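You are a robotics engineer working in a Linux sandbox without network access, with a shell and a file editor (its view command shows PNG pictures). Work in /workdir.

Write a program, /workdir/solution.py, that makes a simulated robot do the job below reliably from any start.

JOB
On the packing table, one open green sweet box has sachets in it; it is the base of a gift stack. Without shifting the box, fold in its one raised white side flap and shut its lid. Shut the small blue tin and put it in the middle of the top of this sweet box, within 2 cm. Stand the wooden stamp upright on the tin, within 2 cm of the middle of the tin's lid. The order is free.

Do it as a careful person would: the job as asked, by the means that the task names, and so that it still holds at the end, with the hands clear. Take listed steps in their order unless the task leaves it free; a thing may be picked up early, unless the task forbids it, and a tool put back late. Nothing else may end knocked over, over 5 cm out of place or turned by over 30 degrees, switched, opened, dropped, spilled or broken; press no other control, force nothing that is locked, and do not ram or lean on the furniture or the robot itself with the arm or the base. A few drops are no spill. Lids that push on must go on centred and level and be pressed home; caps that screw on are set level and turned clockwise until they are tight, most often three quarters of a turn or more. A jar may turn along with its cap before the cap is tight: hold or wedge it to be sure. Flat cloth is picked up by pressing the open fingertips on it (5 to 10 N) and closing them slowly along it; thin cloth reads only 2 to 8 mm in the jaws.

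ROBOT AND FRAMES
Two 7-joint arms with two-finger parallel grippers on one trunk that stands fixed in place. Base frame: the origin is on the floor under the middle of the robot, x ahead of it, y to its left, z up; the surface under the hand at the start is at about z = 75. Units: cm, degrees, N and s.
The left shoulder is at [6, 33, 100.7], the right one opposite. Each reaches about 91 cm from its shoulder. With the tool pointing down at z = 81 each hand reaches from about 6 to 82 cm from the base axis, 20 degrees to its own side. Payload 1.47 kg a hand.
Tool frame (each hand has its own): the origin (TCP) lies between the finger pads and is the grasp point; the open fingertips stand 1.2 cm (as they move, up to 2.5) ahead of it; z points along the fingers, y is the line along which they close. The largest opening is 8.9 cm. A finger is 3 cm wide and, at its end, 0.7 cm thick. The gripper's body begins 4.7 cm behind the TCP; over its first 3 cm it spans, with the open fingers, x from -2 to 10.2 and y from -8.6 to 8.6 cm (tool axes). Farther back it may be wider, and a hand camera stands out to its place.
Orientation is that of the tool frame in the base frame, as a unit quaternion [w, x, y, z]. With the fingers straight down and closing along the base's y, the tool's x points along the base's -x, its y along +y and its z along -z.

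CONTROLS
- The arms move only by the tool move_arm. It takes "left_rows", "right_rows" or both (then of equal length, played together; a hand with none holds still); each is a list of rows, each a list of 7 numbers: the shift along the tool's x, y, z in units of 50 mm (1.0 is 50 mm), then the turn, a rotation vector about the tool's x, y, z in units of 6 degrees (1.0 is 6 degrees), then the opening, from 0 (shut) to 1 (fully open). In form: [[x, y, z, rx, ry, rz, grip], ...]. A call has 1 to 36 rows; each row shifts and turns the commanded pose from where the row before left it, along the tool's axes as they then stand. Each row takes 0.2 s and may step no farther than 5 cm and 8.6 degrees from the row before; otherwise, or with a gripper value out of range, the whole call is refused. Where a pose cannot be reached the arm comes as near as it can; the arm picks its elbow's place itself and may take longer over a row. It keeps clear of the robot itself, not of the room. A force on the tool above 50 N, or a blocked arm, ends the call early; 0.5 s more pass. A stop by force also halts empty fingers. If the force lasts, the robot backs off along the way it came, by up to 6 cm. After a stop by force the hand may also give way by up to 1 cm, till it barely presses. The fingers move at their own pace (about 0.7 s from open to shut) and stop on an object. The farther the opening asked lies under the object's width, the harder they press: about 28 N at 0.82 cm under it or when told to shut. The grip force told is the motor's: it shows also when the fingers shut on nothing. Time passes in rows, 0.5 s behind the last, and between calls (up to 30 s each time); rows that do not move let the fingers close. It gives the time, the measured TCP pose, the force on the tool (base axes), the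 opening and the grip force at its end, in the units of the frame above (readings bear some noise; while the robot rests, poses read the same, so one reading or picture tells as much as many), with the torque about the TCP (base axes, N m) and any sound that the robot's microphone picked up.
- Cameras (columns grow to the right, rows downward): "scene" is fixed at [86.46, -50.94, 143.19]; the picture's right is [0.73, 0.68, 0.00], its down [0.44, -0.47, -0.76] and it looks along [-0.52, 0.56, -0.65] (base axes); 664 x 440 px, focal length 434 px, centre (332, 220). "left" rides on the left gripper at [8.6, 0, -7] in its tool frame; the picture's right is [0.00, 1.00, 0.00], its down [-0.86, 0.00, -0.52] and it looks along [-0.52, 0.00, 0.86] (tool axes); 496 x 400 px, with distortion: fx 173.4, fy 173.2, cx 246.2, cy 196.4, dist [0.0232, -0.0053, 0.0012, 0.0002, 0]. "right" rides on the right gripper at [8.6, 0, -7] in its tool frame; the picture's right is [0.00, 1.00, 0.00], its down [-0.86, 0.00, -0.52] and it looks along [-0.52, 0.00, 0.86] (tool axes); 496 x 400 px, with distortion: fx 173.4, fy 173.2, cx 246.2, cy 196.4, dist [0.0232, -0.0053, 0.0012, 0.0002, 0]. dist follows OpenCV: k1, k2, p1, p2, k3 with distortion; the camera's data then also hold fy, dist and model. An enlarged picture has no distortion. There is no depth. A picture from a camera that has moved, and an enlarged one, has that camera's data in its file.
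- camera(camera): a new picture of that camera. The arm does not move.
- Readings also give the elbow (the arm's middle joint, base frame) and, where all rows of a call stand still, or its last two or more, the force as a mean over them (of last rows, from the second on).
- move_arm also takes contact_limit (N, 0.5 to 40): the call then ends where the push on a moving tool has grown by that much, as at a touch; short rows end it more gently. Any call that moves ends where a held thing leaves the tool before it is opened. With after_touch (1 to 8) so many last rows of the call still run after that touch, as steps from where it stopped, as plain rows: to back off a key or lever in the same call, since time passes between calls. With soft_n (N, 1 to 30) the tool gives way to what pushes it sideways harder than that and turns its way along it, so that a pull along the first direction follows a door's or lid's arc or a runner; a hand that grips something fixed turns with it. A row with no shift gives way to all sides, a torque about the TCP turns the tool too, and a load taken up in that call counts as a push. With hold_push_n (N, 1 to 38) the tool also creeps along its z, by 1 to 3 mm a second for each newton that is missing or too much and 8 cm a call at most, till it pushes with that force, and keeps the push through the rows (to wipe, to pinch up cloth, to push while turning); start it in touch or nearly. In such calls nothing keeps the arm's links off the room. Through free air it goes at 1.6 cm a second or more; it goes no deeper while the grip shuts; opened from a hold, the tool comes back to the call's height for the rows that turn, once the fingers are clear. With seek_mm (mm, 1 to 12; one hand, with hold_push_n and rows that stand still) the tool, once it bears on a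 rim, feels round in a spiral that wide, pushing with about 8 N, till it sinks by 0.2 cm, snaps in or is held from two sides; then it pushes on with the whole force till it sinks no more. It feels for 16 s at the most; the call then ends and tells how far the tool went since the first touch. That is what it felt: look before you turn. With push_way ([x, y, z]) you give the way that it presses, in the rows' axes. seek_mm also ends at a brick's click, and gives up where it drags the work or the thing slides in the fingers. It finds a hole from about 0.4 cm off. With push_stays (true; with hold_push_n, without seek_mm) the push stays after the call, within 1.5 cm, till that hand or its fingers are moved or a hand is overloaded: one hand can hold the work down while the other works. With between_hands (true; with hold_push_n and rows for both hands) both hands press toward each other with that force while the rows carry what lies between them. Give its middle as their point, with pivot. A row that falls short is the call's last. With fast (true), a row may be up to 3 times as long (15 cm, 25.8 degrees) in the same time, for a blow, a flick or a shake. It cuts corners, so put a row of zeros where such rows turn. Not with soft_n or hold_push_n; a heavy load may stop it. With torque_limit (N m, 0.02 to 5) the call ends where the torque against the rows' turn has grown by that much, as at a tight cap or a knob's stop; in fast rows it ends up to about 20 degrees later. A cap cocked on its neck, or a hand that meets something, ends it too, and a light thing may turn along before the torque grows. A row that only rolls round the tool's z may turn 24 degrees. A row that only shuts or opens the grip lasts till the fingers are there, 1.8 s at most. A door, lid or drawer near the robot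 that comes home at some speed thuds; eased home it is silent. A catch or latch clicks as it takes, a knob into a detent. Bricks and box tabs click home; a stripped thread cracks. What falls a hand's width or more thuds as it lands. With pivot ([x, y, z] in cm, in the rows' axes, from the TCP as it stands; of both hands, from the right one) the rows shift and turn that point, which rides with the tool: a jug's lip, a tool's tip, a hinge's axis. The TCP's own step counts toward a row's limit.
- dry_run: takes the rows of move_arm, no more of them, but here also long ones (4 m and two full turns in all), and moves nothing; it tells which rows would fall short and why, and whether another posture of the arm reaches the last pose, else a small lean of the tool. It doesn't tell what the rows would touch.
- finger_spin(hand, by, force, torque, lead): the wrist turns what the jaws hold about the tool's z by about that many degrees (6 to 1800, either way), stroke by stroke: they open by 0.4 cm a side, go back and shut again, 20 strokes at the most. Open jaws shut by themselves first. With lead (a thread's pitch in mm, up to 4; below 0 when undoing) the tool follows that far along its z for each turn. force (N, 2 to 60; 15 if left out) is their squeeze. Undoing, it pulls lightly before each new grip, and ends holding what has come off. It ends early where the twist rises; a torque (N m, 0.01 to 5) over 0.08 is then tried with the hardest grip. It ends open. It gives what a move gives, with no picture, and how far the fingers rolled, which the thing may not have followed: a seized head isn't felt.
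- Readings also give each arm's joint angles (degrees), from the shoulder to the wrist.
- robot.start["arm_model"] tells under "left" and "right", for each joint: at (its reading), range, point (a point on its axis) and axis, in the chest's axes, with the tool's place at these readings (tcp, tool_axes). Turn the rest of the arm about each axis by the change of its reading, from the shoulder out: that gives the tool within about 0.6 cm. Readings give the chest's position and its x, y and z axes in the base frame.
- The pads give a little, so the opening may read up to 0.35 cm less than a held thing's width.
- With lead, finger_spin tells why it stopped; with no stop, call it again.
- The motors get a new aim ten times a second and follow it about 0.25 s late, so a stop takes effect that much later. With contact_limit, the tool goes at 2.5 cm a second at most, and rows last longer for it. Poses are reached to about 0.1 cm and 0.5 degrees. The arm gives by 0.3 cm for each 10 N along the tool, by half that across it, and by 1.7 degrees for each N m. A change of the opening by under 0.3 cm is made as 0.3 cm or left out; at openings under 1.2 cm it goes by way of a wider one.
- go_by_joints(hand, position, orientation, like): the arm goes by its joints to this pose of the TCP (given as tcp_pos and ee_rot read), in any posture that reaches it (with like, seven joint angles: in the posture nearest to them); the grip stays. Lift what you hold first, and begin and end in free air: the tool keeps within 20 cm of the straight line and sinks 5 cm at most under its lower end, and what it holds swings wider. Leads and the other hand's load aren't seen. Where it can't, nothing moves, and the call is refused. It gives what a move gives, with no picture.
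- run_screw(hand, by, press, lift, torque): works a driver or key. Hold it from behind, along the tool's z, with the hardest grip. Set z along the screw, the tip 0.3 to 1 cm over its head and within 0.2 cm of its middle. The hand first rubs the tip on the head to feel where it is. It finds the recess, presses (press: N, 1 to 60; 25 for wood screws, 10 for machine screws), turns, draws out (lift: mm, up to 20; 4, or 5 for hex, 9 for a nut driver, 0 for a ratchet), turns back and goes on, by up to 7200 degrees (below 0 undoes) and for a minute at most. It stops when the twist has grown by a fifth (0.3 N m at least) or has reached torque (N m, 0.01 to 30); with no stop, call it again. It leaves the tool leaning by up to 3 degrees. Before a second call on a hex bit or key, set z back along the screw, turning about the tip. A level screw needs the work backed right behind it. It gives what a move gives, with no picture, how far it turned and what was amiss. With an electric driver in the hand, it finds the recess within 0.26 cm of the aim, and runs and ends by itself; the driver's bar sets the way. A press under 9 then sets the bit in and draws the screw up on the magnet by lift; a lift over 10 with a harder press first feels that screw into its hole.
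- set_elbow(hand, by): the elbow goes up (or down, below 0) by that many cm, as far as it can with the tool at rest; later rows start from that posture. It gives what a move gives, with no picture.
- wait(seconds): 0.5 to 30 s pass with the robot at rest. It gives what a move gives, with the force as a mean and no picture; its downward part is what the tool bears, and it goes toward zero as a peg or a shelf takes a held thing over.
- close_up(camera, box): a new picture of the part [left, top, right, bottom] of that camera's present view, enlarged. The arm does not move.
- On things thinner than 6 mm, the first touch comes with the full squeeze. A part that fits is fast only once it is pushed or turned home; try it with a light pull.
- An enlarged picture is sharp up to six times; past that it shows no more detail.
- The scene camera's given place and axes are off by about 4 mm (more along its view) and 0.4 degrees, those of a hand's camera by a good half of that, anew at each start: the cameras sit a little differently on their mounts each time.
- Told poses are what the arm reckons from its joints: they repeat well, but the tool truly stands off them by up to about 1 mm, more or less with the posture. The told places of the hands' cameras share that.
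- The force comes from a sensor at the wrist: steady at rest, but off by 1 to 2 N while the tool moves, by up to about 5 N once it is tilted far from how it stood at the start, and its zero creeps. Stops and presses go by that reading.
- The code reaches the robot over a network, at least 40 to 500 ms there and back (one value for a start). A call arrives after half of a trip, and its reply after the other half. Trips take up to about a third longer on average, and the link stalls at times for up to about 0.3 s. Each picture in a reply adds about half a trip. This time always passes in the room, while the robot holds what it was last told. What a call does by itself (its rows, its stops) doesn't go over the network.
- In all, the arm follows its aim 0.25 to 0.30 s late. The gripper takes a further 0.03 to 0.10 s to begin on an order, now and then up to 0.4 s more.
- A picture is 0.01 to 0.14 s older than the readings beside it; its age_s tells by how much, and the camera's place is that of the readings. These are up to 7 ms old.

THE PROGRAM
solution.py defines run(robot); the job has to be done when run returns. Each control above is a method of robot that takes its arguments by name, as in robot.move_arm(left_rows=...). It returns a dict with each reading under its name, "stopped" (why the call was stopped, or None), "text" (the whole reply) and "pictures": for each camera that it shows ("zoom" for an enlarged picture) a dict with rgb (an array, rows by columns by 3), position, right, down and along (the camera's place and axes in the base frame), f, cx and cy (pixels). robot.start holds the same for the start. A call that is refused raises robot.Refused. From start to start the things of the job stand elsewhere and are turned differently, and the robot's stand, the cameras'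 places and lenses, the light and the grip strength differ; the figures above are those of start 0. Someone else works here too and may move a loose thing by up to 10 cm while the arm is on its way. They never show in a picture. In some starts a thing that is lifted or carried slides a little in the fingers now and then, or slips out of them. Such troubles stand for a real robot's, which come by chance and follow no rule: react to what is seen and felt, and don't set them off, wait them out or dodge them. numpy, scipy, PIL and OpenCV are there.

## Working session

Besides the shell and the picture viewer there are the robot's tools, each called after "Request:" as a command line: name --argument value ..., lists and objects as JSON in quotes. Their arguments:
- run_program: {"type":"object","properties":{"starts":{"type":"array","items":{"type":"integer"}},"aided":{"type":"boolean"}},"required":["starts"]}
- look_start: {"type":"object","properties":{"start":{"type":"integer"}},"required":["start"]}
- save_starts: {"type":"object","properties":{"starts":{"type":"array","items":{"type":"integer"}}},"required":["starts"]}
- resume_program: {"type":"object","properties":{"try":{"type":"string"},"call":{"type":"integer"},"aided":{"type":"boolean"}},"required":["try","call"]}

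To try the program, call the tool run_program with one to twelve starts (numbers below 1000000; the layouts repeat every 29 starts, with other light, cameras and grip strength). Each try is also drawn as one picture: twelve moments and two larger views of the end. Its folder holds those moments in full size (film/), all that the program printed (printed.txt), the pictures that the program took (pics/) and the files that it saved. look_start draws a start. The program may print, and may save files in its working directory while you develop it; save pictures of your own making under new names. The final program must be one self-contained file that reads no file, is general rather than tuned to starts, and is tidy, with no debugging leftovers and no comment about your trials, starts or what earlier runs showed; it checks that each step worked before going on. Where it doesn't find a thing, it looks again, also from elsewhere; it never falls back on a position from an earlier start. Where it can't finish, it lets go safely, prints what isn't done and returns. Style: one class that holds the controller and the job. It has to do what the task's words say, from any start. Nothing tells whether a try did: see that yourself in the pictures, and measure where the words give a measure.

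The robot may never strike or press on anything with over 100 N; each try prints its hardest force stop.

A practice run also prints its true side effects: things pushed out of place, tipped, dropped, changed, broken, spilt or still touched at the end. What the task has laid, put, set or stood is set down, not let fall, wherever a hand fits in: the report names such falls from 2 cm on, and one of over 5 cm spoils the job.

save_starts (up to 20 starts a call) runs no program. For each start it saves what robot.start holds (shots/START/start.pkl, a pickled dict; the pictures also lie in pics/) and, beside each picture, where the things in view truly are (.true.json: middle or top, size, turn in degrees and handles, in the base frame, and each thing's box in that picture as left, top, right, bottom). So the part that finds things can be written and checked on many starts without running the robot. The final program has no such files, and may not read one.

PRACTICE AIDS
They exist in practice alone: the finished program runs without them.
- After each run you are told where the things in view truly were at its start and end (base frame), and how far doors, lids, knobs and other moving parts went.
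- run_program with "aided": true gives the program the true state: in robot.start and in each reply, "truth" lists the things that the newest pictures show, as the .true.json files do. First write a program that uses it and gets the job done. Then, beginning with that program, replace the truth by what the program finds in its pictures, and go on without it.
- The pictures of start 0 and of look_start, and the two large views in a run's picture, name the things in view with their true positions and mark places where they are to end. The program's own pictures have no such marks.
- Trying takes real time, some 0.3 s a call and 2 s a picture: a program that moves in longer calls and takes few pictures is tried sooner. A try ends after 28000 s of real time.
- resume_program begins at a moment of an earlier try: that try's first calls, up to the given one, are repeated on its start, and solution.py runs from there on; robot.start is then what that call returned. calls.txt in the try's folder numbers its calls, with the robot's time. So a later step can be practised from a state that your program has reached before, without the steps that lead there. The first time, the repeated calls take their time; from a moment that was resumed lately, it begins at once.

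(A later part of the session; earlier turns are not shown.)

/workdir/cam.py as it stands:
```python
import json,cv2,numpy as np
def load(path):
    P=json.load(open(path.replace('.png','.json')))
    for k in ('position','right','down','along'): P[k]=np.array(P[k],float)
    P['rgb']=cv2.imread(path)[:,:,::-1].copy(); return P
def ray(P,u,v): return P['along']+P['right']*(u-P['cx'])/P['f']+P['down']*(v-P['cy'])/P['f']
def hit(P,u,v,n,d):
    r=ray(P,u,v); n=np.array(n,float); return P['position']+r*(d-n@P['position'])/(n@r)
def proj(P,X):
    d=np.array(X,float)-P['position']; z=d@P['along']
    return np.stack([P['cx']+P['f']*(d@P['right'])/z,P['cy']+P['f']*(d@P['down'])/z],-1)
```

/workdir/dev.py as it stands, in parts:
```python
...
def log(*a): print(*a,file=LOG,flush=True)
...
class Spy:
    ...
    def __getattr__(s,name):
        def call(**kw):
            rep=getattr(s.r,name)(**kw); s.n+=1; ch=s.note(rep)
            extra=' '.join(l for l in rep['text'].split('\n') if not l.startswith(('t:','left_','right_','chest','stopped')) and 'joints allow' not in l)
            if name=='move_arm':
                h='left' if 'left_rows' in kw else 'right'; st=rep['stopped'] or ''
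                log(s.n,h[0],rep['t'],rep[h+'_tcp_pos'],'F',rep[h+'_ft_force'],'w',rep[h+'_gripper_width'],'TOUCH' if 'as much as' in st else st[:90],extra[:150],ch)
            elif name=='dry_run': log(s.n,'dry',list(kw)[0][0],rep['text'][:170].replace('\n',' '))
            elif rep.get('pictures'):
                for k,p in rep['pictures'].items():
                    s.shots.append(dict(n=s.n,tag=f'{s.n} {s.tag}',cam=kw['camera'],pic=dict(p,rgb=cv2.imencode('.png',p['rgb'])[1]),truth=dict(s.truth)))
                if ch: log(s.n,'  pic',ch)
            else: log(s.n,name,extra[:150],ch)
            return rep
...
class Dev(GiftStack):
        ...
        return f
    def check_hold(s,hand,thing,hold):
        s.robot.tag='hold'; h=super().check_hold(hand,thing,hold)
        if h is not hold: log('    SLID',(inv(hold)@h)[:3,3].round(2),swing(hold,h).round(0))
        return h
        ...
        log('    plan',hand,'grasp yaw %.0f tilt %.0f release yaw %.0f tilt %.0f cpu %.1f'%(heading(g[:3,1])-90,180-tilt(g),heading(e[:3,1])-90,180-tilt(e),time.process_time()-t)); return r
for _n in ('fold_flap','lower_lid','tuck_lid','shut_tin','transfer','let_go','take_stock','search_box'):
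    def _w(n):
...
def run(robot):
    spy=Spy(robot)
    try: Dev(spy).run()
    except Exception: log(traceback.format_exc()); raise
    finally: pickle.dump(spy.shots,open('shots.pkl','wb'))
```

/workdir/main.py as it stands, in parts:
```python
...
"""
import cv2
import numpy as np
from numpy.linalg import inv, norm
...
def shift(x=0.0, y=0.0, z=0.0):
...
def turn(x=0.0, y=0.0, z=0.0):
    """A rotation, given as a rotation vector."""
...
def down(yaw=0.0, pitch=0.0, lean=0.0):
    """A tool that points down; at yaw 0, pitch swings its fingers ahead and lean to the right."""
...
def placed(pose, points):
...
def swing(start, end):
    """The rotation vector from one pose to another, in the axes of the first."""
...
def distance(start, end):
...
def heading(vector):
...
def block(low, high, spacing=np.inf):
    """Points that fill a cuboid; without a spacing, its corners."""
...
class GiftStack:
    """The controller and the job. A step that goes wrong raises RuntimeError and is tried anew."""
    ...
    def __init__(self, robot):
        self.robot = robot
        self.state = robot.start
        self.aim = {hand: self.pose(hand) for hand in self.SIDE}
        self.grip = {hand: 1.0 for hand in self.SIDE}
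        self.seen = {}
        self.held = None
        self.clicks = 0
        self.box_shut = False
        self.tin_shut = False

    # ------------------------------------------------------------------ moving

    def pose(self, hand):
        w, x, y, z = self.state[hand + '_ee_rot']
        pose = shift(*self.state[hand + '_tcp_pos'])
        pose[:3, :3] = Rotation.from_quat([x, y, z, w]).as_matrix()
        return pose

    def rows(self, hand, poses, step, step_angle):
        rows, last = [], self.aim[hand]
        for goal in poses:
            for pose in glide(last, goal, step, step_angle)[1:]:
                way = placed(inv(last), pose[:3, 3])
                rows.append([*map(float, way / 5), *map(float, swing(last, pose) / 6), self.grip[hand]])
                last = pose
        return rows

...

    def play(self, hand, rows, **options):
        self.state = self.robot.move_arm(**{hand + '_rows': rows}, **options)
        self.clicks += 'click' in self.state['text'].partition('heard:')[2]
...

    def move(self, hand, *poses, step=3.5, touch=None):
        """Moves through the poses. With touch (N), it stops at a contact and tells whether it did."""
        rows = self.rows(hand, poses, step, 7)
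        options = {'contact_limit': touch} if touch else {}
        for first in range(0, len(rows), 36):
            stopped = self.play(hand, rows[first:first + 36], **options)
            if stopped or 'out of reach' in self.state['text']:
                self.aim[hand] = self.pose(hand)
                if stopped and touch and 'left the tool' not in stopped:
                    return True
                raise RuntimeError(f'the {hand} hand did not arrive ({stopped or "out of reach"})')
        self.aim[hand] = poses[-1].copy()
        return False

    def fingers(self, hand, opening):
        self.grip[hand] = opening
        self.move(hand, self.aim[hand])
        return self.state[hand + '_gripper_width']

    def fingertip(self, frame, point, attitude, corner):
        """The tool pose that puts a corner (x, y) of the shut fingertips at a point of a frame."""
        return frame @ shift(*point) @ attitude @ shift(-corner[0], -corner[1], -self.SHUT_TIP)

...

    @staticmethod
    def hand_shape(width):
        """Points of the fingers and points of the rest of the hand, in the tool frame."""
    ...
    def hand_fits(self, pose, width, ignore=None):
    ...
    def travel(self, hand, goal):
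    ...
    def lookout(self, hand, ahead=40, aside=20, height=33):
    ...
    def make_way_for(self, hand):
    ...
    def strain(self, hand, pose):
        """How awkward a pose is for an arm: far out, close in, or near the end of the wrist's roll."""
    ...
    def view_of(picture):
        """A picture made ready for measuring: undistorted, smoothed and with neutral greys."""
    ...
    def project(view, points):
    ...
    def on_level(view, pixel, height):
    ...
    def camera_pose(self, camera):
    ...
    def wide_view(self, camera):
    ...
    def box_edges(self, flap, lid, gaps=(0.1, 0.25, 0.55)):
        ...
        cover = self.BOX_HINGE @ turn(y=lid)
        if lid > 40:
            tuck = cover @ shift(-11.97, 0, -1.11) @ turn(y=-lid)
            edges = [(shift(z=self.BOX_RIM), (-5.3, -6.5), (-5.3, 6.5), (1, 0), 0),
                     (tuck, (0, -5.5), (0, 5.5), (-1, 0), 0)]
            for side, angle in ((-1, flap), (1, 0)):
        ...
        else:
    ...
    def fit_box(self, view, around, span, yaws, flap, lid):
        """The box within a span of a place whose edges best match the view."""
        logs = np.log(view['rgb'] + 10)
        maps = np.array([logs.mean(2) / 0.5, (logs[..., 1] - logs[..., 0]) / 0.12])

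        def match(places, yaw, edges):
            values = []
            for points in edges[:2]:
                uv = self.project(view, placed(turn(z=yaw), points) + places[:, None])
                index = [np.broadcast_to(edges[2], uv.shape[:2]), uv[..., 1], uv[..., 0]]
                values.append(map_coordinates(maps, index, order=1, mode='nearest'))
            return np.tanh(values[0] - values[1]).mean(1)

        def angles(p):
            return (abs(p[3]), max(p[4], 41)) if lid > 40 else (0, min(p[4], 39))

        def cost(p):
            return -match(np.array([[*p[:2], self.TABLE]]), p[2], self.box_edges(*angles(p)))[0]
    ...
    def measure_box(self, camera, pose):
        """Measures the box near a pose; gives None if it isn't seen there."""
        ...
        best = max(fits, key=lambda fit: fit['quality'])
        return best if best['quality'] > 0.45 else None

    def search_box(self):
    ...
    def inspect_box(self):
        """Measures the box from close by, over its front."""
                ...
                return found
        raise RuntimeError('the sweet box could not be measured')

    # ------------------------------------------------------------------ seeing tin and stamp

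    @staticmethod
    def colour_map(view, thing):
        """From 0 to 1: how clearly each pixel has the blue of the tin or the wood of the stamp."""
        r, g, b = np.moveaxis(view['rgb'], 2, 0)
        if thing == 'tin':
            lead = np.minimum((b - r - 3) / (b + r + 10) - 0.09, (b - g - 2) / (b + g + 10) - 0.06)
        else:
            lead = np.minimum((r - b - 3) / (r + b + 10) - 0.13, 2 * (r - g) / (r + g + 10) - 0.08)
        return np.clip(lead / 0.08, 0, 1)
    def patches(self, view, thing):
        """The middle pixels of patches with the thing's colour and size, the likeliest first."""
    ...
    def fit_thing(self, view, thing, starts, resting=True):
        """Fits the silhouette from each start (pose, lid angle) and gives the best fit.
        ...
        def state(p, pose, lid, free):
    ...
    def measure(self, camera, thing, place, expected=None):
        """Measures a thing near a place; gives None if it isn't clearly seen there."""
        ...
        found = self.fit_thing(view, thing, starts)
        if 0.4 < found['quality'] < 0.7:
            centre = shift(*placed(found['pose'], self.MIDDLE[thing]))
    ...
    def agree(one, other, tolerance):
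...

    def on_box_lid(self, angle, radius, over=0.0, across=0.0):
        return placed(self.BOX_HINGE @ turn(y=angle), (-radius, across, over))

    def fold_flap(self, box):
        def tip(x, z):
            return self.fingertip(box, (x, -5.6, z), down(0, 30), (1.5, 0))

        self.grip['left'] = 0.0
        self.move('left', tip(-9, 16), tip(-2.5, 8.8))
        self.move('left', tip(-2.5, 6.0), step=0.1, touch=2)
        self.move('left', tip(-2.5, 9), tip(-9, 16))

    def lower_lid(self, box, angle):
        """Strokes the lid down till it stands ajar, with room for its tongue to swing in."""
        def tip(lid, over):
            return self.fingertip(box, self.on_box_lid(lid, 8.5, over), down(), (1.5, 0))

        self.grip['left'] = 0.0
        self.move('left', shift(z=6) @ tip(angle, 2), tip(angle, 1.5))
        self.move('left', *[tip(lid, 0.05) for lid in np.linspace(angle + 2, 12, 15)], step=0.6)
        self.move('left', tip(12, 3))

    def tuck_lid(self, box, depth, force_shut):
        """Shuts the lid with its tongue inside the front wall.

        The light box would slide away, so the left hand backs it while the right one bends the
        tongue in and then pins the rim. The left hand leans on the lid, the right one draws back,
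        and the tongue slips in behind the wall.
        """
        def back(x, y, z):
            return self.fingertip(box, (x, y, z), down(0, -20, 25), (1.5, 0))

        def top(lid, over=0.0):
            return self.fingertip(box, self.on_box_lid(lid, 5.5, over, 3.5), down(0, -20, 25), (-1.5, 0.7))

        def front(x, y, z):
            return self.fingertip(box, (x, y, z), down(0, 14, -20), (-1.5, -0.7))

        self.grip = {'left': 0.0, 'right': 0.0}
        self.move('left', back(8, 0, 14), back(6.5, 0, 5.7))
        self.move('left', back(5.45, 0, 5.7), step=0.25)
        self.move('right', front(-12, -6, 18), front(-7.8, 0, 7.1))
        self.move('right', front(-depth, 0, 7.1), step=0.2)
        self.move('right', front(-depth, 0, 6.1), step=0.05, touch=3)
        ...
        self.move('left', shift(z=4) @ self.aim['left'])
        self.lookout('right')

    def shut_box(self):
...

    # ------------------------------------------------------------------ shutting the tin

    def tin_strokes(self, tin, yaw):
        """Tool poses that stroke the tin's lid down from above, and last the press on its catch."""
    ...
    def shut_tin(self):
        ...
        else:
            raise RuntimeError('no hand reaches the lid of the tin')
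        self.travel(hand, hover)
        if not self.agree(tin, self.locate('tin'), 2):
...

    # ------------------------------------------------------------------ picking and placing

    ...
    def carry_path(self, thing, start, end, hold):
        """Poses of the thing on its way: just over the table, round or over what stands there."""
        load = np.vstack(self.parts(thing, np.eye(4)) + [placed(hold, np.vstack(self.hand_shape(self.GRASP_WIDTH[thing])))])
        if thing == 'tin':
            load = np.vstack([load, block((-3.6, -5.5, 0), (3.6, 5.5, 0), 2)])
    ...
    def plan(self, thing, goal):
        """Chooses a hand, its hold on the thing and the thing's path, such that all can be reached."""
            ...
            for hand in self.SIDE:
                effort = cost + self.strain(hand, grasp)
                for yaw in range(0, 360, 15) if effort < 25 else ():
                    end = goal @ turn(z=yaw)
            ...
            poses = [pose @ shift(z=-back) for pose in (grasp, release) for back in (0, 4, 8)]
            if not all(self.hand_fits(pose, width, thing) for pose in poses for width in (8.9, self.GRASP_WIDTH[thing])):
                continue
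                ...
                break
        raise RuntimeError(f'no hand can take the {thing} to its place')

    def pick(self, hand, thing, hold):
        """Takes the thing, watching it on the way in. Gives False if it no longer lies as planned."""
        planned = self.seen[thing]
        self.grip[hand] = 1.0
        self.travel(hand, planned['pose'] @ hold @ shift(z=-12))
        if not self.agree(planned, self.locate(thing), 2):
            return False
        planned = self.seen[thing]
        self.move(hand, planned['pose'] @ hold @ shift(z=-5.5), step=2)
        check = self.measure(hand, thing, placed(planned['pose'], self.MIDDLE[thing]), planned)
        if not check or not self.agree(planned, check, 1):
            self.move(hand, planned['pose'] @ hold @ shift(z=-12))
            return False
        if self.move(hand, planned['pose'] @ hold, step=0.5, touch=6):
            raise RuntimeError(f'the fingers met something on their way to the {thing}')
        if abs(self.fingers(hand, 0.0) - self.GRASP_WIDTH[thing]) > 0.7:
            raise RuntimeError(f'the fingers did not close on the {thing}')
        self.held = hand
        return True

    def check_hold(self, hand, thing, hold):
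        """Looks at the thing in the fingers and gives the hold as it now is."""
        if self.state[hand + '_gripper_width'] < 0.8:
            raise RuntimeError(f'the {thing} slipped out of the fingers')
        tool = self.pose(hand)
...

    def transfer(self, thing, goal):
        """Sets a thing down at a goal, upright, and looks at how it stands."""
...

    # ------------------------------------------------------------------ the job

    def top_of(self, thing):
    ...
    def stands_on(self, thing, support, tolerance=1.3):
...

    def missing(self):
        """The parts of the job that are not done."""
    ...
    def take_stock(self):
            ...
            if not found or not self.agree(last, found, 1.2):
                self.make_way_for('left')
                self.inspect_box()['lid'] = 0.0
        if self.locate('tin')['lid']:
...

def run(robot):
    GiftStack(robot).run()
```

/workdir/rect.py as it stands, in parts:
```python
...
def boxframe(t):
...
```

```bash
cd /workdir && cp main.py main_v1.py && cat > edit1.py <<'E'
s=open('main.py').read()
def sub(old,new,count=1):
    global s
    assert s.count(old)>=1,old
    if count==1: assert s.count(old)==1,(s.count(old),old)
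    s=s.replace(old,new)
def between(a,b,new):
    global s
    i=s.index(a); j=s.index(b,i); s=s[:i]+new+s[j:]

sub('''"""
import cv2''','''"""
from contextlib import suppress

import cv2''')
between('        self.aim = {hand','    # ------------------------------------------------------------------ moving','''        self.grip = {hand: 1.0 for hand in self.SIDE}
        self.seen = {}
        self.first_seen = {}
        self.failed_holds = []
        self.held = None
        self.clicks = 0
        self.box_shut = False
        self.tongue_in = False
        self.tin_shut = False
        self.tin_hemmed_in = False

''')
sub("rows, last = [], self.aim[hand]","rows, last = [], self.pose(hand)")
between('    def play(self','    def fingertip(','''    def move(self, hand, *poses, step=3.5, touch=None):
        """Moves through the poses. With touch (N), it stops at a contact and tells whether it did."""
        rows = self.rows(hand, poses, step, 7)
        options = {'contact_limit': touch} if touch else {}
        for first in range(0, len(rows), 36):
            self.state = self.robot.move_arm(**{hand + '_rows': rows[first:first + 36]}, **options)
            stopped, text = self.state['stopped'], self.state['text']
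            self.clicks += 'click' in text.partition('heard:')[2]
            if stopped and touch and 'left the tool' not in stopped:
                return True
            if stopped or 'out of reach' in text:
                raise RuntimeError(f'the {hand} hand did not arrive ({stopped or "out of reach"})')
        return False

    def width(self, hand):
        return self.state[hand + '_gripper_width']

    def fingers(self, hand, opening):
        self.grip[hand] = opening
        self.move(hand, self.pose(hand))

''')
s=s.replace('self.aim[hand]','self.pose(hand)')

# box fit: leave out what the tin covers
between("        logs = np.log(view['rgb'] + 10)","        def angles(p):","""        logs = np.log(view['rgb'] + 10)
        maps = np.array([logs.mean(2) / 0.5, (logs[..., 1] - logs[..., 0]) / 0.12])
        maps[:, cv2.dilate(self.colour_map(view, 'tin'), np.ones((5, 5))) > 0.9] = np.nan

        def match(places, yaw, edges):
            values = []
            for points in edges[:2]:
                uv = self.project(view, placed(turn(z=yaw), points) + places[:, None])
                column, row = np.moveaxis(uv, 2, 0)
                values.append(np.choose(edges[2], [map_coordinates(image, [row, column], order=1, mode='nearest')
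                                                   for image in maps]))
            contrast = np.tanh(values[0] - values[1])
            return np.nansum(contrast, 1) / np.maximum(np.isfinite(contrast).sum(1), 0.6 * len(edges[2]))

""")
sub("""        return best if best['quality'] > 0.45 else None
""","""        return dict(best, view=view) if best['quality'] > 0.45 else None
""")
sub("""                guess = self.fit_box(view, self.pose(hand)[:3, 3] * [1, 0, 0] + [12, 18, 0], 22, range(-42, 73, 6), 30, lid)
""","""                guess = self.fit_box(view, (post[0] + 12, 18), 22, range(-42, 73, 6), 30, lid)
""")
sub("""        raise RuntimeError('the sweet box could not be measured')
""","""        raise RuntimeError('the sweet box could not be measured')

    def tongue_shows(self, box):
        \"\"\"Whether the lid's white tongue hangs over the front wall, which is as green as the lid.\"\"\"
        def greenness(x, z):
            points = placed(box['pose'], np.linspace((x, -5, z), (x, 0, z), 25))
            column, row = self.project(box['view'], points).T
            red, green = (map_coordinates(box['view']['rgb'][..., i], [row, column], order=1) for i in (0, 1))
            return np.median(np.log((green + 10) / (red + 10)))

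        return greenness(-5.95, 6.15) < 0.5 * greenness(-1, self.BOX_TOP)
""")

between("        if 0.4 < found['quality'] < 0.7:","    @staticmethod\n    def agree(","""        if found['quality'] >= 0.75:
            return found
        return self.fit_leaning(view, thing, found['pose']) if found['quality'] > 0.4 and thing in self.seen else None

    def fit_leaning(self, view, thing, rough):
        \"\"\"Fits a thing that has come to lean on something, not far from where it was last seen.\"\"\"
        centre = shift(*placed(rough, self.MIDDLE[thing]))
        leans = [(0, 0), (40, 0), (-40, 0), (0, 40), (0, -40)]
        starts = [(centre @ turn(*lean) @ inv(centre) @ rough, 0) for lean in leans]
        found = self.fit_thing(view, thing, starts, resting=False)
        height = np.vstack(self.parts(thing, found['pose']))[:, 2].min() - self.TABLE
        near = distance(found['pose'], self.seen[thing]['pose']) < 25
        return found if found['quality'] > 0.82 and near and -0.8 < height < 9 else None

    def cameras_near(self, place):
        return sorted(('left', 'right', 'scene'), key=lambda camera: norm(self.camera_pose(camera)[:3, 3] - place))

    def glance(self, thing):
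        \"\"\"Measures a thing where it was last seen, without moving; gives None if it doesn't show there.\"\"\"
        last = self.seen[thing]
        place = placed(last['pose'], self.MIDDLE[thing])
        for camera in self.cameras_near(place):
            found = self.measure(camera, thing, place, last)
            if found:
                return self.remember(thing, found, camera)
        return None

    def locate(self, thing):
        \"\"\"Finds a thing where it was last seen, or else anywhere on the table, also from elsewhere.\"\"\"
        posts = [None, ('right', 40, 20, 33), ('right', 56, 18, 30), ('left', 48, 12, 30), ('left', 44, 32, 30),
                 ('right', 30, 10, 30)]
        for post in posts:
            if post:
                self.make_way_for(post[0])
                self.lookout(*post)
            found = thing in self.seen and self.glance(thing)
            if found:
                return found
            for camera in [post[0], 'scene'] if post else self.cameras_near((60, -15, self.TABLE)):
                view = self.wide_view(camera)
                for pixel in self.patches(view, thing)[:5]:
                    found = self.measure(camera, thing, self.on_level(view, pixel, self.TABLE + 3))
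                    if found:
                        return self.remember(thing, found, camera)
        raise RuntimeError(f'the {thing} was not found')

    def remember(self, thing, found, camera):
        \"\"\"Keeps a measurement, unless it merely confirms, from afar, one that was made from close by.\"\"\"
        last = self.seen.get(thing)
        found['close'] = distance(self.camera_pose(camera), found['pose']) < 32
        if not found['close'] and last and last.get('close') and self.agree(last, found, 1.5):
            return last
        self.first_seen.setdefault(thing, found['pose'])
        self.seen[thing] = found
        return found

""")

between("    def on_box_lid(","    # ------------------------------------------------------------------ shutting the tin",'''    def fold_flap(self, box):
        def tip(x, z):
            return self.fingertip(box, (x, -5.6, z), down(0, 30), (1.5, 0))

        self.grip['left'] = 0.0
        self.move('left', tip(-9, 16), tip(-2.5, 8.8))
        self.move('left', tip(-2.5, 6.0), step=0.1, touch=2)
        self.move('left', tip(-2.5, 9), tip(-9, 16))

    def lower_lid(self, box, angle):
        """Strokes the lid down along its arc and presses it lightly on the rim."""
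        def tip(lid, over):
            point = placed(self.BOX_HINGE @ turn(y=lid), (-8.5, 0, over))
            return self.fingertip(box, point, down(), (1.5, 0))

        self.grip['left'] = 0.0
        self.move('left', shift(z=6) @ tip(angle, 2), tip(angle, 1.5))
        self.move('left', *[tip(lid, 0.05) for lid in np.arange(angle + 2, 2.9, -3)], step=0.5)
        self.move('left', tip(0, -0.8), step=0.06, touch=3)
        self.move('left', tip(0, 4))

    def tuck_tongue(self, box, depth):
        """Brings the tongue of the lowered lid in behind the front wall.

        The light box would slide away, so the left hand backs it. A corner of the right fingers
        leans on the tongue, lifts it over the rim, bends it in and lowers it inside the wall.
        """
        def back(x, z):
            return self.fingertip(box, (x, 0, z), down(0, -20, 25), (1.5, 0))

        def front(x, z, y=0):
            return self.fingertip(box, (x, y, z), down(0, 22, -20), (-1.5, -0.7))

        self.grip = {'left': 0.0, 'right': 0.0}
        self.move('left', back(8, 14), back(6.5, 5.7))
        self.move('left', back(5.45, 5.7), step=0.25)
        self.move('right', front(-12, 18, -6), front(-7.8, 6.3))
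        self.move('right', front(-6.6, 6.3), step=0.4)
        self.move('right', front(-5.7, 6.3), front(-5.7, 8.0), front(-depth, 8.1), step=0.15)
        self.move('right', front(-depth, 6.9), step=0.1, touch=4)
        self.move('right', front(-6.5, 7.0), step=0.15)
        self.move('right', front(-8, 8), front(-12, 18, -6))
        self.move('left', back(6.5, 5.7), back(8, 14))
        self.lookout('right')

    def shut_box(self):
        depths = [4.95, 4.8, 5.05]
        self.make_way_for('left')
        for _ in range(10):
            box = self.inspect_box()
            if box['lid'] > 40 and box['flap'] > 15:
                self.fold_flap(box['pose'])
            elif box['lid'] > 4:
                self.lower_lid(box['pose'], box['lid'])
            elif self.tongue_shows(box) and depths:
                self.lookout('right')
                self.tuck_tongue(box['pose'], depths.pop(0))
                self.lower_lid(box['pose'], 13)
            else:
                self.box_shut, self.tongue_in = True, not self.tongue_shows(box)
                self.lookout('left')
                return
        raise RuntimeError('the sweet box would not shut')

''')
sub("        self.make_way_for('left')\n        for _ in range(10):","        for _ in range(10):")
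sub("                self.lookout('right')\n                self.tuck_tongue","                self.tuck_tongue")
sub("        self.move('right', front(-12, 18, -6), front(-7.8, 6.3))","        self.travel('right', front(-12, 18, -6))\n        self.move('right', front(-7.8, 6.3))")

between("        else:\n            raise RuntimeError('no hand reaches the lid","    # ------------------------------------------------------------------ picking",'''        else:
            self.tin_hemmed_in = True
            raise RuntimeError('no hand reaches the lid of the tin')
        self.travel(hand, hover)
        found = self.glance('tin')
        if not found or not self.agree(tin, found, 2):
            return
        strokes, clicks = self.tin_strokes(found, yaw), self.clicks
        self.grip[hand] = 0.0
        if not self.move(hand, *strokes[:2], touch=8):
            self.move(hand, *strokes[2:-1], step=0.6, touch=15)
            for force in (10, 18, 28, 40):
                if self.clicks > clicks or not self.move(hand, strokes[-1], step=0.06, touch=force):
                    break
        pressed = self.clicks > clicks or self.state[hand + '_ft_force'][2] > 25
        self.move(hand, shift(z=3) @ self.pose(hand))
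        self.grip[hand] = 1.0
        self.move(hand, hover)
        self.tin_shut = self.locate('tin')['lid'] == 0 and pressed

''')

sub("""        load = np.vstack(self.parts(thing, np.eye(4)) + [placed(hold, np.vstack(self.hand_shape(self.GRASP_WIDTH[thing])))])
""","""        hand = placed(hold, np.vstack(self.hand_shape(self.GRASP_WIDTH[thing])))
        load = np.vstack([*self.parts(thing, np.eye(4)), hand])
""")
sub("""                effort = cost + self.strain(hand, grasp)
""","""                effort = cost + self.strain(hand, grasp) + 5 * sum(
                    (thing, hand) == failed[:2] and norm(swing(hold, failed[2])) < 40 for failed in self.failed_holds)
""")
sub("""        raise RuntimeError(f'no hand can take the {thing} to its place')""","""        self.tin_hemmed_in = thing == 'tin'
        raise RuntimeError(f'no hand can take the {thing} to its place')""")
between("    def pick(self","    def check_hold(",'''    def pick(self, hand, thing, hold):
        """Takes the thing, watching it on the way in. Gives False if it no longer lies as planned."""
        planned = self.seen[thing]
        self.grip[hand] = 1.0
        self.travel(hand, planned['pose'] @ hold @ shift(z=-12))
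        found = self.glance(thing)
        if not found or not self.agree(planned, found, 2):
            return False
        grasp = found['pose'] @ hold
        self.move(hand, grasp @ shift(z=-5.5), step=2)
        check = self.measure(hand, thing, placed(found['pose'], self.MIDDLE[thing]), found)
        if not check or not self.agree(found, check, 1):
            self.move(hand, grasp @ shift(z=-12))
            return False
        if self.move(hand, grasp, step=0.5, touch=6):
            raise RuntimeError(f'the fingers met something on their way to the {thing}')
        self.fingers(hand, 0.0)
        if abs(self.width(hand) - self.GRASP_WIDTH[thing]) > 0.7:
            raise RuntimeError(f'the fingers did not close on the {thing}')
        self.held = hand
        return True

''')
sub("""        if self.state[hand + '_gripper_width'] < 0.8:
            raise RuntimeError(f'the {thing} slipped""","""        if self.width(hand) < 0.8:
            raise RuntimeError(f'the {thing} slipped""")
between("    def transfer(self","    # ------------------------------------------------------------------ the job",'''    def carry(self, hand, thing, hold, end):
        """Carries the held thing to a pose, lowers it till it bears there, and lets go."""
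        path = self.carry_path(thing, self.pose(hand) @ inv(hold), end, hold)
        climb = max(1, next(i for i, pose in enumerate(path) if pose[2, 3] > end[2, 3]))
        for leg in filter(None, (path[:climb], path[climb:])):
            try:
                self.move(hand, *[pose @ hold for pose in leg], step=1.6)
            finally:
                self.seen[thing] = {'pose': self.pose(hand) @ inv(hold), 'lid': 0.0}
            hold = self.check_hold(hand, thing, hold)
        self.move(hand, shift(z=1.2) @ end @ hold, step=0.5, touch=4)
        for _ in range(3):
            touched = self.move(hand, shift(z=-1.5) @ end @ hold, step=0.1, touch=2.5)
            if (self.pose(hand) @ inv(hold))[2, 3] < end[2, 3] + 0.7:
                break
        if not touched:
            raise RuntimeError(f'nothing took the weight of the {thing}')
        self.seen[thing] = {'pose': end, 'lid': 0.0}
        self.held = None
        self.fingers(hand, 1.0)
        self.move(hand, self.pose(hand) @ shift(z=-12), step=1.5)

    def transfer(self, thing, goal):
        """Stands a thing upright at a goal; if that can't be done, it goes back where it was."""
        hand, hold, end = self.plan(thing, goal)
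        self.failed_holds.append((thing, hand, hold))
        if not self.pick(hand, thing, hold):
            return
        start = self.seen[thing]['pose']
        try:
            self.carry(hand, thing, hold, end)
        except RuntimeError:
            if self.held and self.width(hand) > 0.8:
                self.carry(hand, thing, hold, start)
            raise
        self.failed_holds.pop()

    def let_go(self):
        """Sets down what a hand still holds, and lifts the hands clear."""
        for hand in self.SIDE:
            if self.held == hand and self.width(hand) > 0.8:
                with suppress(RuntimeError):
                    self.move(hand, shift(z=self.TABLE - self.pose(hand)[2, 3]) @ self.pose(hand), step=0.2, touch=3)
            if self.width(hand) > 0.8:
                self.fingers(hand, 1.0)
            if self.pose(hand)[2, 3] < self.TABLE + 22:
                clear = shift(z=2) @ self.pose(hand) @ shift(z=-10)
                with suppress(RuntimeError):
                    self.move(hand, clear, step=2)
                self.move(hand, clear, step=2)
                self.fingers(hand, 1.0)
        self.held = None

''')
between("    def missing(self):","def run(robot):",'''    def stamp_in_the_way(self):
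        stamp = self.seen['stamp']['pose']
        raised = np.vstack(self.parts('stamp', stamp))[:, 2].min() > self.TABLE + 1.4
        return (raised or self.tin_hemmed_in) and min(
            distance(stamp, self.seen[thing]['pose']) for thing in ('tin', 'box')) < 15

    def spare_place(self):
        """A place on the table, clear of tin and box, as near as can be to where the stamp first stood."""
        home = self.first_seen['stamp']
        places = [shift(home[0, 3] + x, home[1, 3] + y, self.TABLE) for x in range(-18, 19, 3) for y in range(-18, 19, 3)]
        clear = [place for place in places if all(distance(place, self.seen[t]['pose']) > 18 for t in ('tin', 'box'))]
        return min(clear, key=lambda place: distance(place, home))

    def missing(self):
        """The parts of the job that are not done."""
        parts = {'folding in the flap and shutting the box': self.box_shut,
                 'shutting the tin': self.tin_shut,
                 'putting the tin in the middle of the box': self.stands_on('tin', 'box'),
                 'standing the stamp in the middle of the tin': self.stands_on('stamp', 'tin')}
        return [part for part, done in parts.items() if not done]

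    def take_stock(self):
        """Looks at all three things again; a box that bears the whole stack needs no second look."""
        if self.locate('tin')['lid']:
            self.tin_shut = False
        self.locate('stamp')
        if self.box_shut and self.missing():
            last = self.seen['box']
            camera = min(self.SIDE, key=lambda hand: distance(self.pose(hand), last['pose']))
            found = self.measure_box(camera, last['pose'])
            if not found or not self.agree(last, found, 1.2):
                self.make_way_for('left')
                self.inspect_box()

    def next_step(self):
        if not self.box_shut:
            self.shut_box()
        elif self.tin_shut and self.stands_on('tin', 'box'):
            self.transfer('stamp', self.top_of('tin'))
        elif self.stamp_in_the_way():
            self.transfer('stamp', self.spare_place())
            self.tin_hemmed_in = False
        elif not self.tin_shut:
            self.shut_tin()
        else:
            self.transfer('tin', self.top_of('box'))

    def run(self):
        failures = (RuntimeError, self.robot.Refused)
        for hand in self.SIDE:
            with suppress(*failures):
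                self.lookout(hand)
        for _ in range(20):
            try:
                self.take_stock()
                if not self.missing():
                    break
                self.next_step()
            except failures as error:
                print('Trouble:', error)
                with suppress(*failures):
                    self.let_go()
        for hand in self.SIDE:
            if self.pose(hand)[2, 3] < self.TABLE + 32:
                with suppress(*failures):
                    self.lookout(hand)
        if self.box_shut and not self.tongue_in:
            print('Not done: tucking in the tongue of the lid')
        print('Not done: ' + '; '.join(self.missing()) if self.missing() else 'The gift stack is built.')


''')
open('main.py','w').write(s)
E
python3 edit1.py && grep -n "aim" main.py; python3 -c "import main"; awk 'length>120{print FILENAME": "FNR": "length}' main.py
cat tbox.py | head -40
```

```text
main.py: 740: 121
main.py: 860: 122
import sys,time,json
from see import *
from shots import load
from rect import boxframe
s=See()
def yaw(T): return np.degrees(np.arctan2(T[1,0],T[0,0]))
for tag,fl,lid in (('box_open',15,66),('box_flap',15,66),('box_ajar',0,12),('box_shut',0,3),('survey',30,66)):
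  for k in load('runs/01[12]*',[tag]):
    if k['cam']!='left': continue
    B=boxframe(k['truth']); v=s.view_of(k['pic']); t=time.time()
    r=s.fit_box(v,*(((52,18),22) if tag=='survey' else (B[:2,3]+[1.1,-.7],3)),fl,lid); E=inv(B)@r['pose']
    print(tag,k['run'][4:],E[:2,3].round(2),'yaw %.1f flap %.0f/%.0f lid %.1f/%.1f q %.2f t %.1f'%(yaw(E),r['flap'],k['truth']['right packed box right dust flap']['now'],r['lid'],k['truth']['right packed box lid']['now'],r['quality'],time.time()-t))
```

```bash
cd /workdir && cat > ed.py <<'E'
class Ed:
    def __init__(s,f): s.f=f; s.s=open(f).read()
    def sub(s,old,new):
        assert s.s.count(old)==1,(s.s.count(old),old); s.s=s.s.replace(old,new)
    def between(s,a,b,new):
        i=s.s.index(a); j=s.s.index(b,i); s.s=s.s[:i]+new+s.s[j:]
    def save(s): open(s.f,'w').write(s.s)
E
python3 - <<'E'
from ed import Ed
e=Ed('main.py')
e.between("        self.grip[hand] = 0.0\n        if not self.move(hand, *strokes[:2]","        self.move(hand, shift(z=3) @ self.pose(hand))","""        self.grip[hand], pressed = 0.0, False
        if not self.move(hand, *strokes[:2], touch=8):
            self.move(hand, *strokes[2:-1], step=0.6, touch=15)
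            for force in (10, 18, 28, 40):
                pressed = self.clicks > clicks or self.move(hand, strokes[-1], step=0.06, touch=force)
""")
e.sub("""np.arange(angle + 2, 2.9, -3)], step=0.5)
        self.move('left', tip(0, -0.8), step=0.06, touch=3)""","""np.arange(angle + 2, 15, -3)], step=0.6)
        self.move('left', tip(8, 0), tip(0, -0.8), step=0.08, touch=3)""")
e.sub("self.lower_lid(box['pose'], 13)","self.lower_lid(box['pose'], 15)")
e.sub("""            if not all(self.hand_fits(pose, width, thing) for pose in poses for width in (8.9, self.GRASP_WIDTH[thing])):""","""            widths = (8.9, self.GRASP_WIDTH[thing])
            if not all(self.hand_fits(pose, width, thing) for pose in poses for width in widths):""")
e.sub("""        places = [shift(home[0, 3] + x, home[1, 3] + y, self.TABLE) for x in range(-18, 19, 3) for y in range(-18, 19, 3)]
""","""        places = [shift(*(home[:2, 3] + step[:2]), self.TABLE) for step in block((-18, -18, 0), (18, 18, 0), 3.1)]
""")
e.save()
e=Ed('dev.py')
e.sub("'w',rep[h+'_gripper_width'],","'w',rep[h+'_gripper_width'],'q1 %.0f q2 %.0f q7 %.0f'%tuple(np.array(rep[h+'_joint angles'])[[0,1,6]]),")
e.sub("('fold_flap','lower_lid','tuck_lid','shut_tin','transfer','let_go','take_stock','search_box')","('fold_flap','lower_lid','tuck_tongue','shut_tin','transfer','carry','let_go','take_stock','search_box')")
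e.sub("    def check_hold(s,","""    def tongue_shows(s,box):
        r=super().tongue_shows(box); log('    tongue_shows',r); return r
    def check_hold(s,""")
e.sub("    try: Dev(spy).run()\n","    try: JOB(Dev(spy))\n")
e.sub("def run(robot):","JOB=lambda d:d.run()\ndef run(robot):")
e.save()
E
cat > job_box.py <<'E'
def JOB(d):
    for h in d.SIDE: d.lookout(h)
    d.shut_box()
E
python3 - <<'E'
import pickle
s=pickle.load(open('/workdir/shots/0/start.pkl','rb')); print([k for k in s if 'joint' in k])
E
cat > tbox2.py <<'E'
import sys,time,pickle
from main import *
from shots import load
from rect import boxframe
class R: start=pickle.load(open('shots/0/start.pkl','rb'))
s=GiftStack(R)
for k in load(sys.argv[1]):
    if 'box' not in k['tag'] or k['cam']=='scene' or k['pic']['f']<180: continue
    B=boxframe(k['truth']); v=s.view_of(k['pic']); t=time.time(); lid=k['truth']['right packed box lid']['now']
    if lid>20: continue
    r=s.fit_box(v,B[:2,3]+[1.1,-.7],4,heading(B[:3,0])+np.arange(-12,13,6),15,0); E=inv(B)@r['pose']
    print(k['run'][4:],k['tag'],k['cam'],E[:2,3].round(2),'yaw %.1f lid %.1f/%.1f q %.2f t %.1f'%(heading(E[:3,0]),r['lid'],lid,r['quality'],time.time()-t),'tin z',k['truth']['ink pad']['centre'][2],'stamp z',k['truth']['rubber stamp']['centre'][2])
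E
python3 tbox2.py 'runs/013*'
```

```text
['left_joint angles', 'right_joint angles']
start1 20 box left [0.11 0.03] yaw -0.4 lid 10.9/11.9 q 0.70 t 0.5 tin z 75.7 stamp z 78.9
start1 35 box left [0.06 0.1 ] yaw 0.4 lid 7.8/8.7 q 0.70 t 0.4 tin z 75.7 stamp z 78.9
start1 52 box left [0.19 0.06] yaw -0.1 lid -0.3/1.2 q 0.69 t 0.3 tin z 75.7 stamp z 78.9
start1 54 box left [0.09 0.06] yaw 0.0 lid 0.4/1.2 q 0.73 t 0.6 tin z 75.7 stamp z 78.9
start1 56 box left [ 0.21 -0.12] yaw -0.1 lid -0.5/1.2 q 0.62 t 0.6 tin z 75.7 stamp z 78.9
start1 71 box left [0.07 0.02] yaw -0.2 lid 0.3/1.2 q 0.72 t 0.5 tin z 75.7 stamp z 78.9
start1 81 box left [ 0.93 -1.53] yaw -5.0 lid -2.1/1.2 q 0.34 t 0.7 tin z 75.7 stamp z 78.9
start1 83 box left [0.06 0.02] yaw -0.1 lid 0.2/1.2 q 0.72 t 0.5 tin z 75.7 stamp z 78.9
start1 103 box left [ 0.02 -0.06] yaw -0.3 lid 1.3/0.7 q 0.69 t 0.8 tin z 82.4 stamp z 78.9
start1 128 box right [ 0.02 -0.04] yaw 0.4 lid -0.4/0.6 q 0.44 t 0.5 tin z 82.4 stamp z 87.4
start1 150 box left [0.11 0.05] yaw -0.7 lid -2.8/0.6 q 0.52 t 0.6 tin z 82.4 stamp z 87.4
start12 20 box left [-0.09 -0.04] yaw -0.3 lid 11.1/11.4 q 0.71 t 0.5 tin z 75.7 stamp z 78.9
start12 35 box left [-0.14  0.01] yaw 0.5 lid 8.2/8.1 q 0.71 t 0.6 tin z 75.7 stamp z 78.9
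start12 52 box left [-0.11 -0.02] yaw 0.1 lid 0.6/1.1 q 0.71 t 0.4 tin z 75.7 stamp z 78.9
start12 54 box left [-0.19 -0.02] yaw 0.2 lid 1.0/1.1 q 0.66 t 0.5 tin z 75.7 stamp z 78.9
start12 69 box left [-0.14  0.  ] yaw -0.1 lid 0.2/1.1 q 0.73 t 0.4 tin z 75.7 stamp z 78.9
start12 88 box left [-0.02 -0.07] yaw -0.0 lid 0.4/0.7 q 0.68 t 0.9 tin z 82.4 stamp z 78.9
start12 94 box left [-0.02 -0.06] yaw -0.1 lid -1.7/0.7 q 0.68 t 0.6 tin z 82.4 stamp z 78.9
start12 99 box left [ 0.04 -0.09] yaw -0.0 lid 1.9/0.7 q 0.68 t 0.7 tin z 82.4 stamp z 78.9
start12 104 box left [-0.   -0.07] yaw -0.3 lid 0.3/0.7 q 0.68 t 0.5 tin z 82.4 stamp z 78.9
start12 109 box left [ 0.04 -0.08] yaw 0.1 lid 1.9/0.7 q 0.68 t 0.5 tin z 82.4 stamp z 78.9
start12 114 box left [-0.   -0.07] yaw -0.3 lid 0.3/0.7 q 0.68 t 0.5 tin z 82.4 stamp z 78.9
start12 119 box left [-0.02 -0.08] yaw -0.2 lid 0.4/0.7 q 0.68 t 0.6 tin z 82.4 stamp z 78.9
start12 124 box left [-0.   -0.08] yaw -0.4 lid 0.6/0.7 q 0.67 t 0.6 tin z 82.4 stamp z 78.9
start12 129 box left [-0.02 -0.07] yaw -0.1 lid -2.0/0.7 q 0.68 t 0.6 tin z 82.4 stamp z 78.9
start12 134 box left [-0.02 -0.07] yaw -0.1 lid -1.9/0.7 q 0.68 t 0.6 tin z 82.4 stamp z 78.9
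start12 139 box left [-0.02 -0.07] yaw -0.1 lid -1.7/0.7 q 0.68 t 0.6 tin z 82.4 stamp z 78.9
start12 144 box left [-0.03 -0.08] yaw -0.0 lid -1.5/0.7 q 0.68 t 0.5 tin z 82.4 stamp z 78.9
start12 149 box left [ 0.04 -0.08] yaw 0.0 lid 1.7/0.7 q 0.68 t 0.6 tin z 82.4 stamp z 78.9
start2 20 box left [-0.17 -0.28] yaw -0.1 lid 11.1/11.7 q 0.70 t 0.5 tin z 75.7 stamp z 78.9
start2 36 box left [-0.12 -0.26] yaw -0.5 lid 0.1/1.1 q 0.70 t 0.4 tin z 75.7 stamp z 78.9
start2 38 box left [-0.17 -0.33] yaw -0.5 lid -0.0/1.1 q 0.67 t 0.4 tin z 75.7 stamp z 78.9
start2 53 box left [-0.05 -0.31] yaw -0.1 lid -0.0/1.1 q 0.72 t 0.5 tin z 75.7 stamp z 78.9
start2 72 box left [ 0.5  -0.04] yaw -0.7 lid -10.7/0.7 q 0.70 t 0.4 tin z 82.4 stamp z 78.9
start2 84 box left [ 0.41 -2.23] yaw -0.2 lid 1.8/0.7 q 0.17 t 0.6 tin z 82.4 stamp z 78.9
start2 86 box left [-0.13 -0.34] yaw -0.7 lid -0.4/0.7 q 0.66 t 0.4 tin z 82.4 stamp z 78.9
start2 107 box right [ 0.18 -0.01] yaw -0.0 lid -1.0/0.6 q 0.43 t 0.5 tin z 82.4 stamp z 87.4
start27 20 box left [ 0.11 -0.1 ] yaw 0.4 lid 10.9/11.7 q 0.71 t 0.5 tin z 75.7 stamp z 78.9
start27 35 box left [0.12 0.  ] yaw 0.3 lid 8.2/9.0 q 0.69 t 0.8 tin z 75.7 stamp z 78.9
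start27 52 box left [ 0.06 -0.05] yaw 0.2 lid -1.8/-0.0 q 0.67 t 0.5 tin z 75.7 stamp z 78.9
start27 54 box left [-0.03 -0.08] yaw 0.2 lid -0.9/-0.0 q 0.67 t 0.5 tin z 75.7 stamp z 78.9
start27 69 box left [-0.05 -0.06] yaw -0.0 lid 2.7/-0.0 q 0.64 t 0.5 tin z 75.7 stamp z 78.9
start27 89 box left [ 0.01 -0.1 ] yaw -0.1 lid -5.2/-0.0 q 0.68 t 0.6 tin z 82.4 stamp z 78.9
start27 114 box left [-1.23 -4.23] yaw 16.8 lid -0.8/-0.0 q 0.34 t 0.6 tin z 82.4 stamp z 87.3
start27 116 box left [ 0.04 -0.08] yaw -0.1 lid -1.4/-0.0 q 0.47 t 0.7 tin z 82.4 stamp z 87.3
start27 119 box left [-0.03 -0.11] yaw -0.1 lid 2.4/-0.0 q 0.45 t 0.6 tin z 82.4 stamp z 87.3
start27 122 box left [ 1.24 -1.61] yaw 9.0 lid 4.3/-0.0 q 0.36 t 0.5 tin z 82.4 stamp z 87.3
start27 125 box left [ 1.22 -0.77] yaw 9.9 lid -1.6/-0.0 q 0.36 t 0.5 tin z 82.4 stamp z 87.3
start27 129 box right [-1.78 -0.99] yaw 14.4 lid -2.8/-0.0 q 0.36 t 0.5 tin z 82.4 stamp z 87.3
start27 132 box right [-1.69 -0.9 ] yaw 13.1 lid -4.7/-0.0 q 0.38 t 0.8 tin z 82.4 stamp z 87.3
start27 135 box left [ 0.06 -0.07] yaw -0.1 lid 2.0/-0.0 q 0.43 t 0.5 tin z 82.4 stamp z 87.3
```

```bash
cd /workdir && python3 - <<'E'
from ed import Ed
e=Ed('main.py')
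e.sub("""        maps[:, cv2.dilate(self.colour_map(view, 'tin'), np.ones((5, 5))) > 0.9] = np.nan
""","""        if self.box_shut:
            covered = np.maximum(self.colour_map(view, 'tin'), self.colour_map(view, 'stamp'))
            maps[:, cv2.dilate(covered, np.ones((5, 5))) > 0.9] = np.nan
""")
e.sub("""            return (abs(p[3]), max(p[4], 41)) if lid > 40 else (0, min(p[4], 39))
""","""            if lid > 40:
                return abs(p[3]), max(p[4], 41)
            return 0, 0 if self.box_shut else np.clip(p[4], -3, 39)
""")
e.save()
E
sed -i 's/^s=GiftStack(R)$/s=GiftStack(R); s.box_shut=True/; s/if lid>20: continue/if lid>5 or k["truth"]["ink pad"]["centre"][2]<80: continue/' tbox2.py; python3 tbox2.py 'runs/013*' | grep -v "start12 1"; cat main.py dev.py job_box.py > solution.py
```

```text
start1 103 box left [ 0.01 -0.01] yaw -0.1 lid 0.0/0.7 q 0.69 t 0.6 tin z 82.4 stamp z 78.9
start1 128 box right [ 0.01 -0.02] yaw 0.6 lid 0.0/0.6 q 0.48 t 0.8 tin z 82.4 stamp z 87.4
start1 150 box left [0.07 0.01] yaw -0.6 lid 0.0/0.6 q 0.55 t 0.6 tin z 82.4 stamp z 87.4
start12 88 box left [-0.   -0.04] yaw -0.3 lid 0.0/0.7 q 0.69 t 0.8 tin z 82.4 stamp z 78.9
start12 94 box left [-0.02 -0.05] yaw -0.2 lid 0.0/0.7 q 0.69 t 0.7 tin z 82.4 stamp z 78.9
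start12 99 box left [ 0.   -0.04] yaw -0.3 lid 0.0/0.7 q 0.70 t 0.7 tin z 82.4 stamp z 78.9
start2 72 box left [ 0.4  -0.08] yaw -0.6 lid 0.0/0.7 q 0.66 t 0.6 tin z 82.4 stamp z 78.9
start2 84 box left [ 0.77 -0.28] yaw -2.0 lid 0.0/0.7 q 0.18 t 0.7 tin z 82.4 stamp z 78.9
start2 86 box left [-0.15 -0.33] yaw -0.4 lid 0.0/0.7 q 0.69 t 0.6 tin z 82.4 stamp z 78.9
start2 107 box right [ 0.09 -0.  ] yaw -0.1 lid 0.0/0.6 q 0.53 t 0.7 tin z 82.4 stamp z 87.4
start27 89 box left [ 0.03 -0.12] yaw -0.1 lid 0.0/-0.0 q 0.69 t 0.7 tin z 82.4 stamp z 78.9
start27 114 box left [0.18 0.02] yaw -0.6 lid 0.0/-0.0 q 0.30 t 0.7 tin z 82.4 stamp z 87.3
start27 116 box left [ 0.06 -0.06] yaw 0.4 lid 0.0/-0.0 q 0.60 t 0.7 tin z 82.4 stamp z 87.3
start27 119 box left [ 0.01 -0.04] yaw 0.2 lid 0.0/-0.0 q 0.61 t 0.7 tin z 82.4 stamp z 87.3
start27 122 box left [-0.25 -1.57] yaw 7.4 lid 0.0/-0.0 q 0.49 t 0.8 tin z 82.4 stamp z 87.3
start27 125 box left [ 1.02 -0.64] yaw 8.7 lid 0.0/-0.0 q 0.43 t 0.6 tin z 82.4 stamp z 87.3
start27 129 box right [-0.46  0.22] yaw -0.2 lid 0.0/-0.0 q 0.37 t 0.5 tin z 82.4 stamp z 87.3
start27 132 box right [-0.13  0.38] yaw -2.3 lid 0.0/-0.0 q 0.34 t 0.7 tin z 82.4 stamp z 87.3
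start27 135 box left [ 0.03 -0.06] yaw 0.2 lid 0.0/-0.0 q 0.60 t 0.6 tin z 82.4 stamp z 87.3
```

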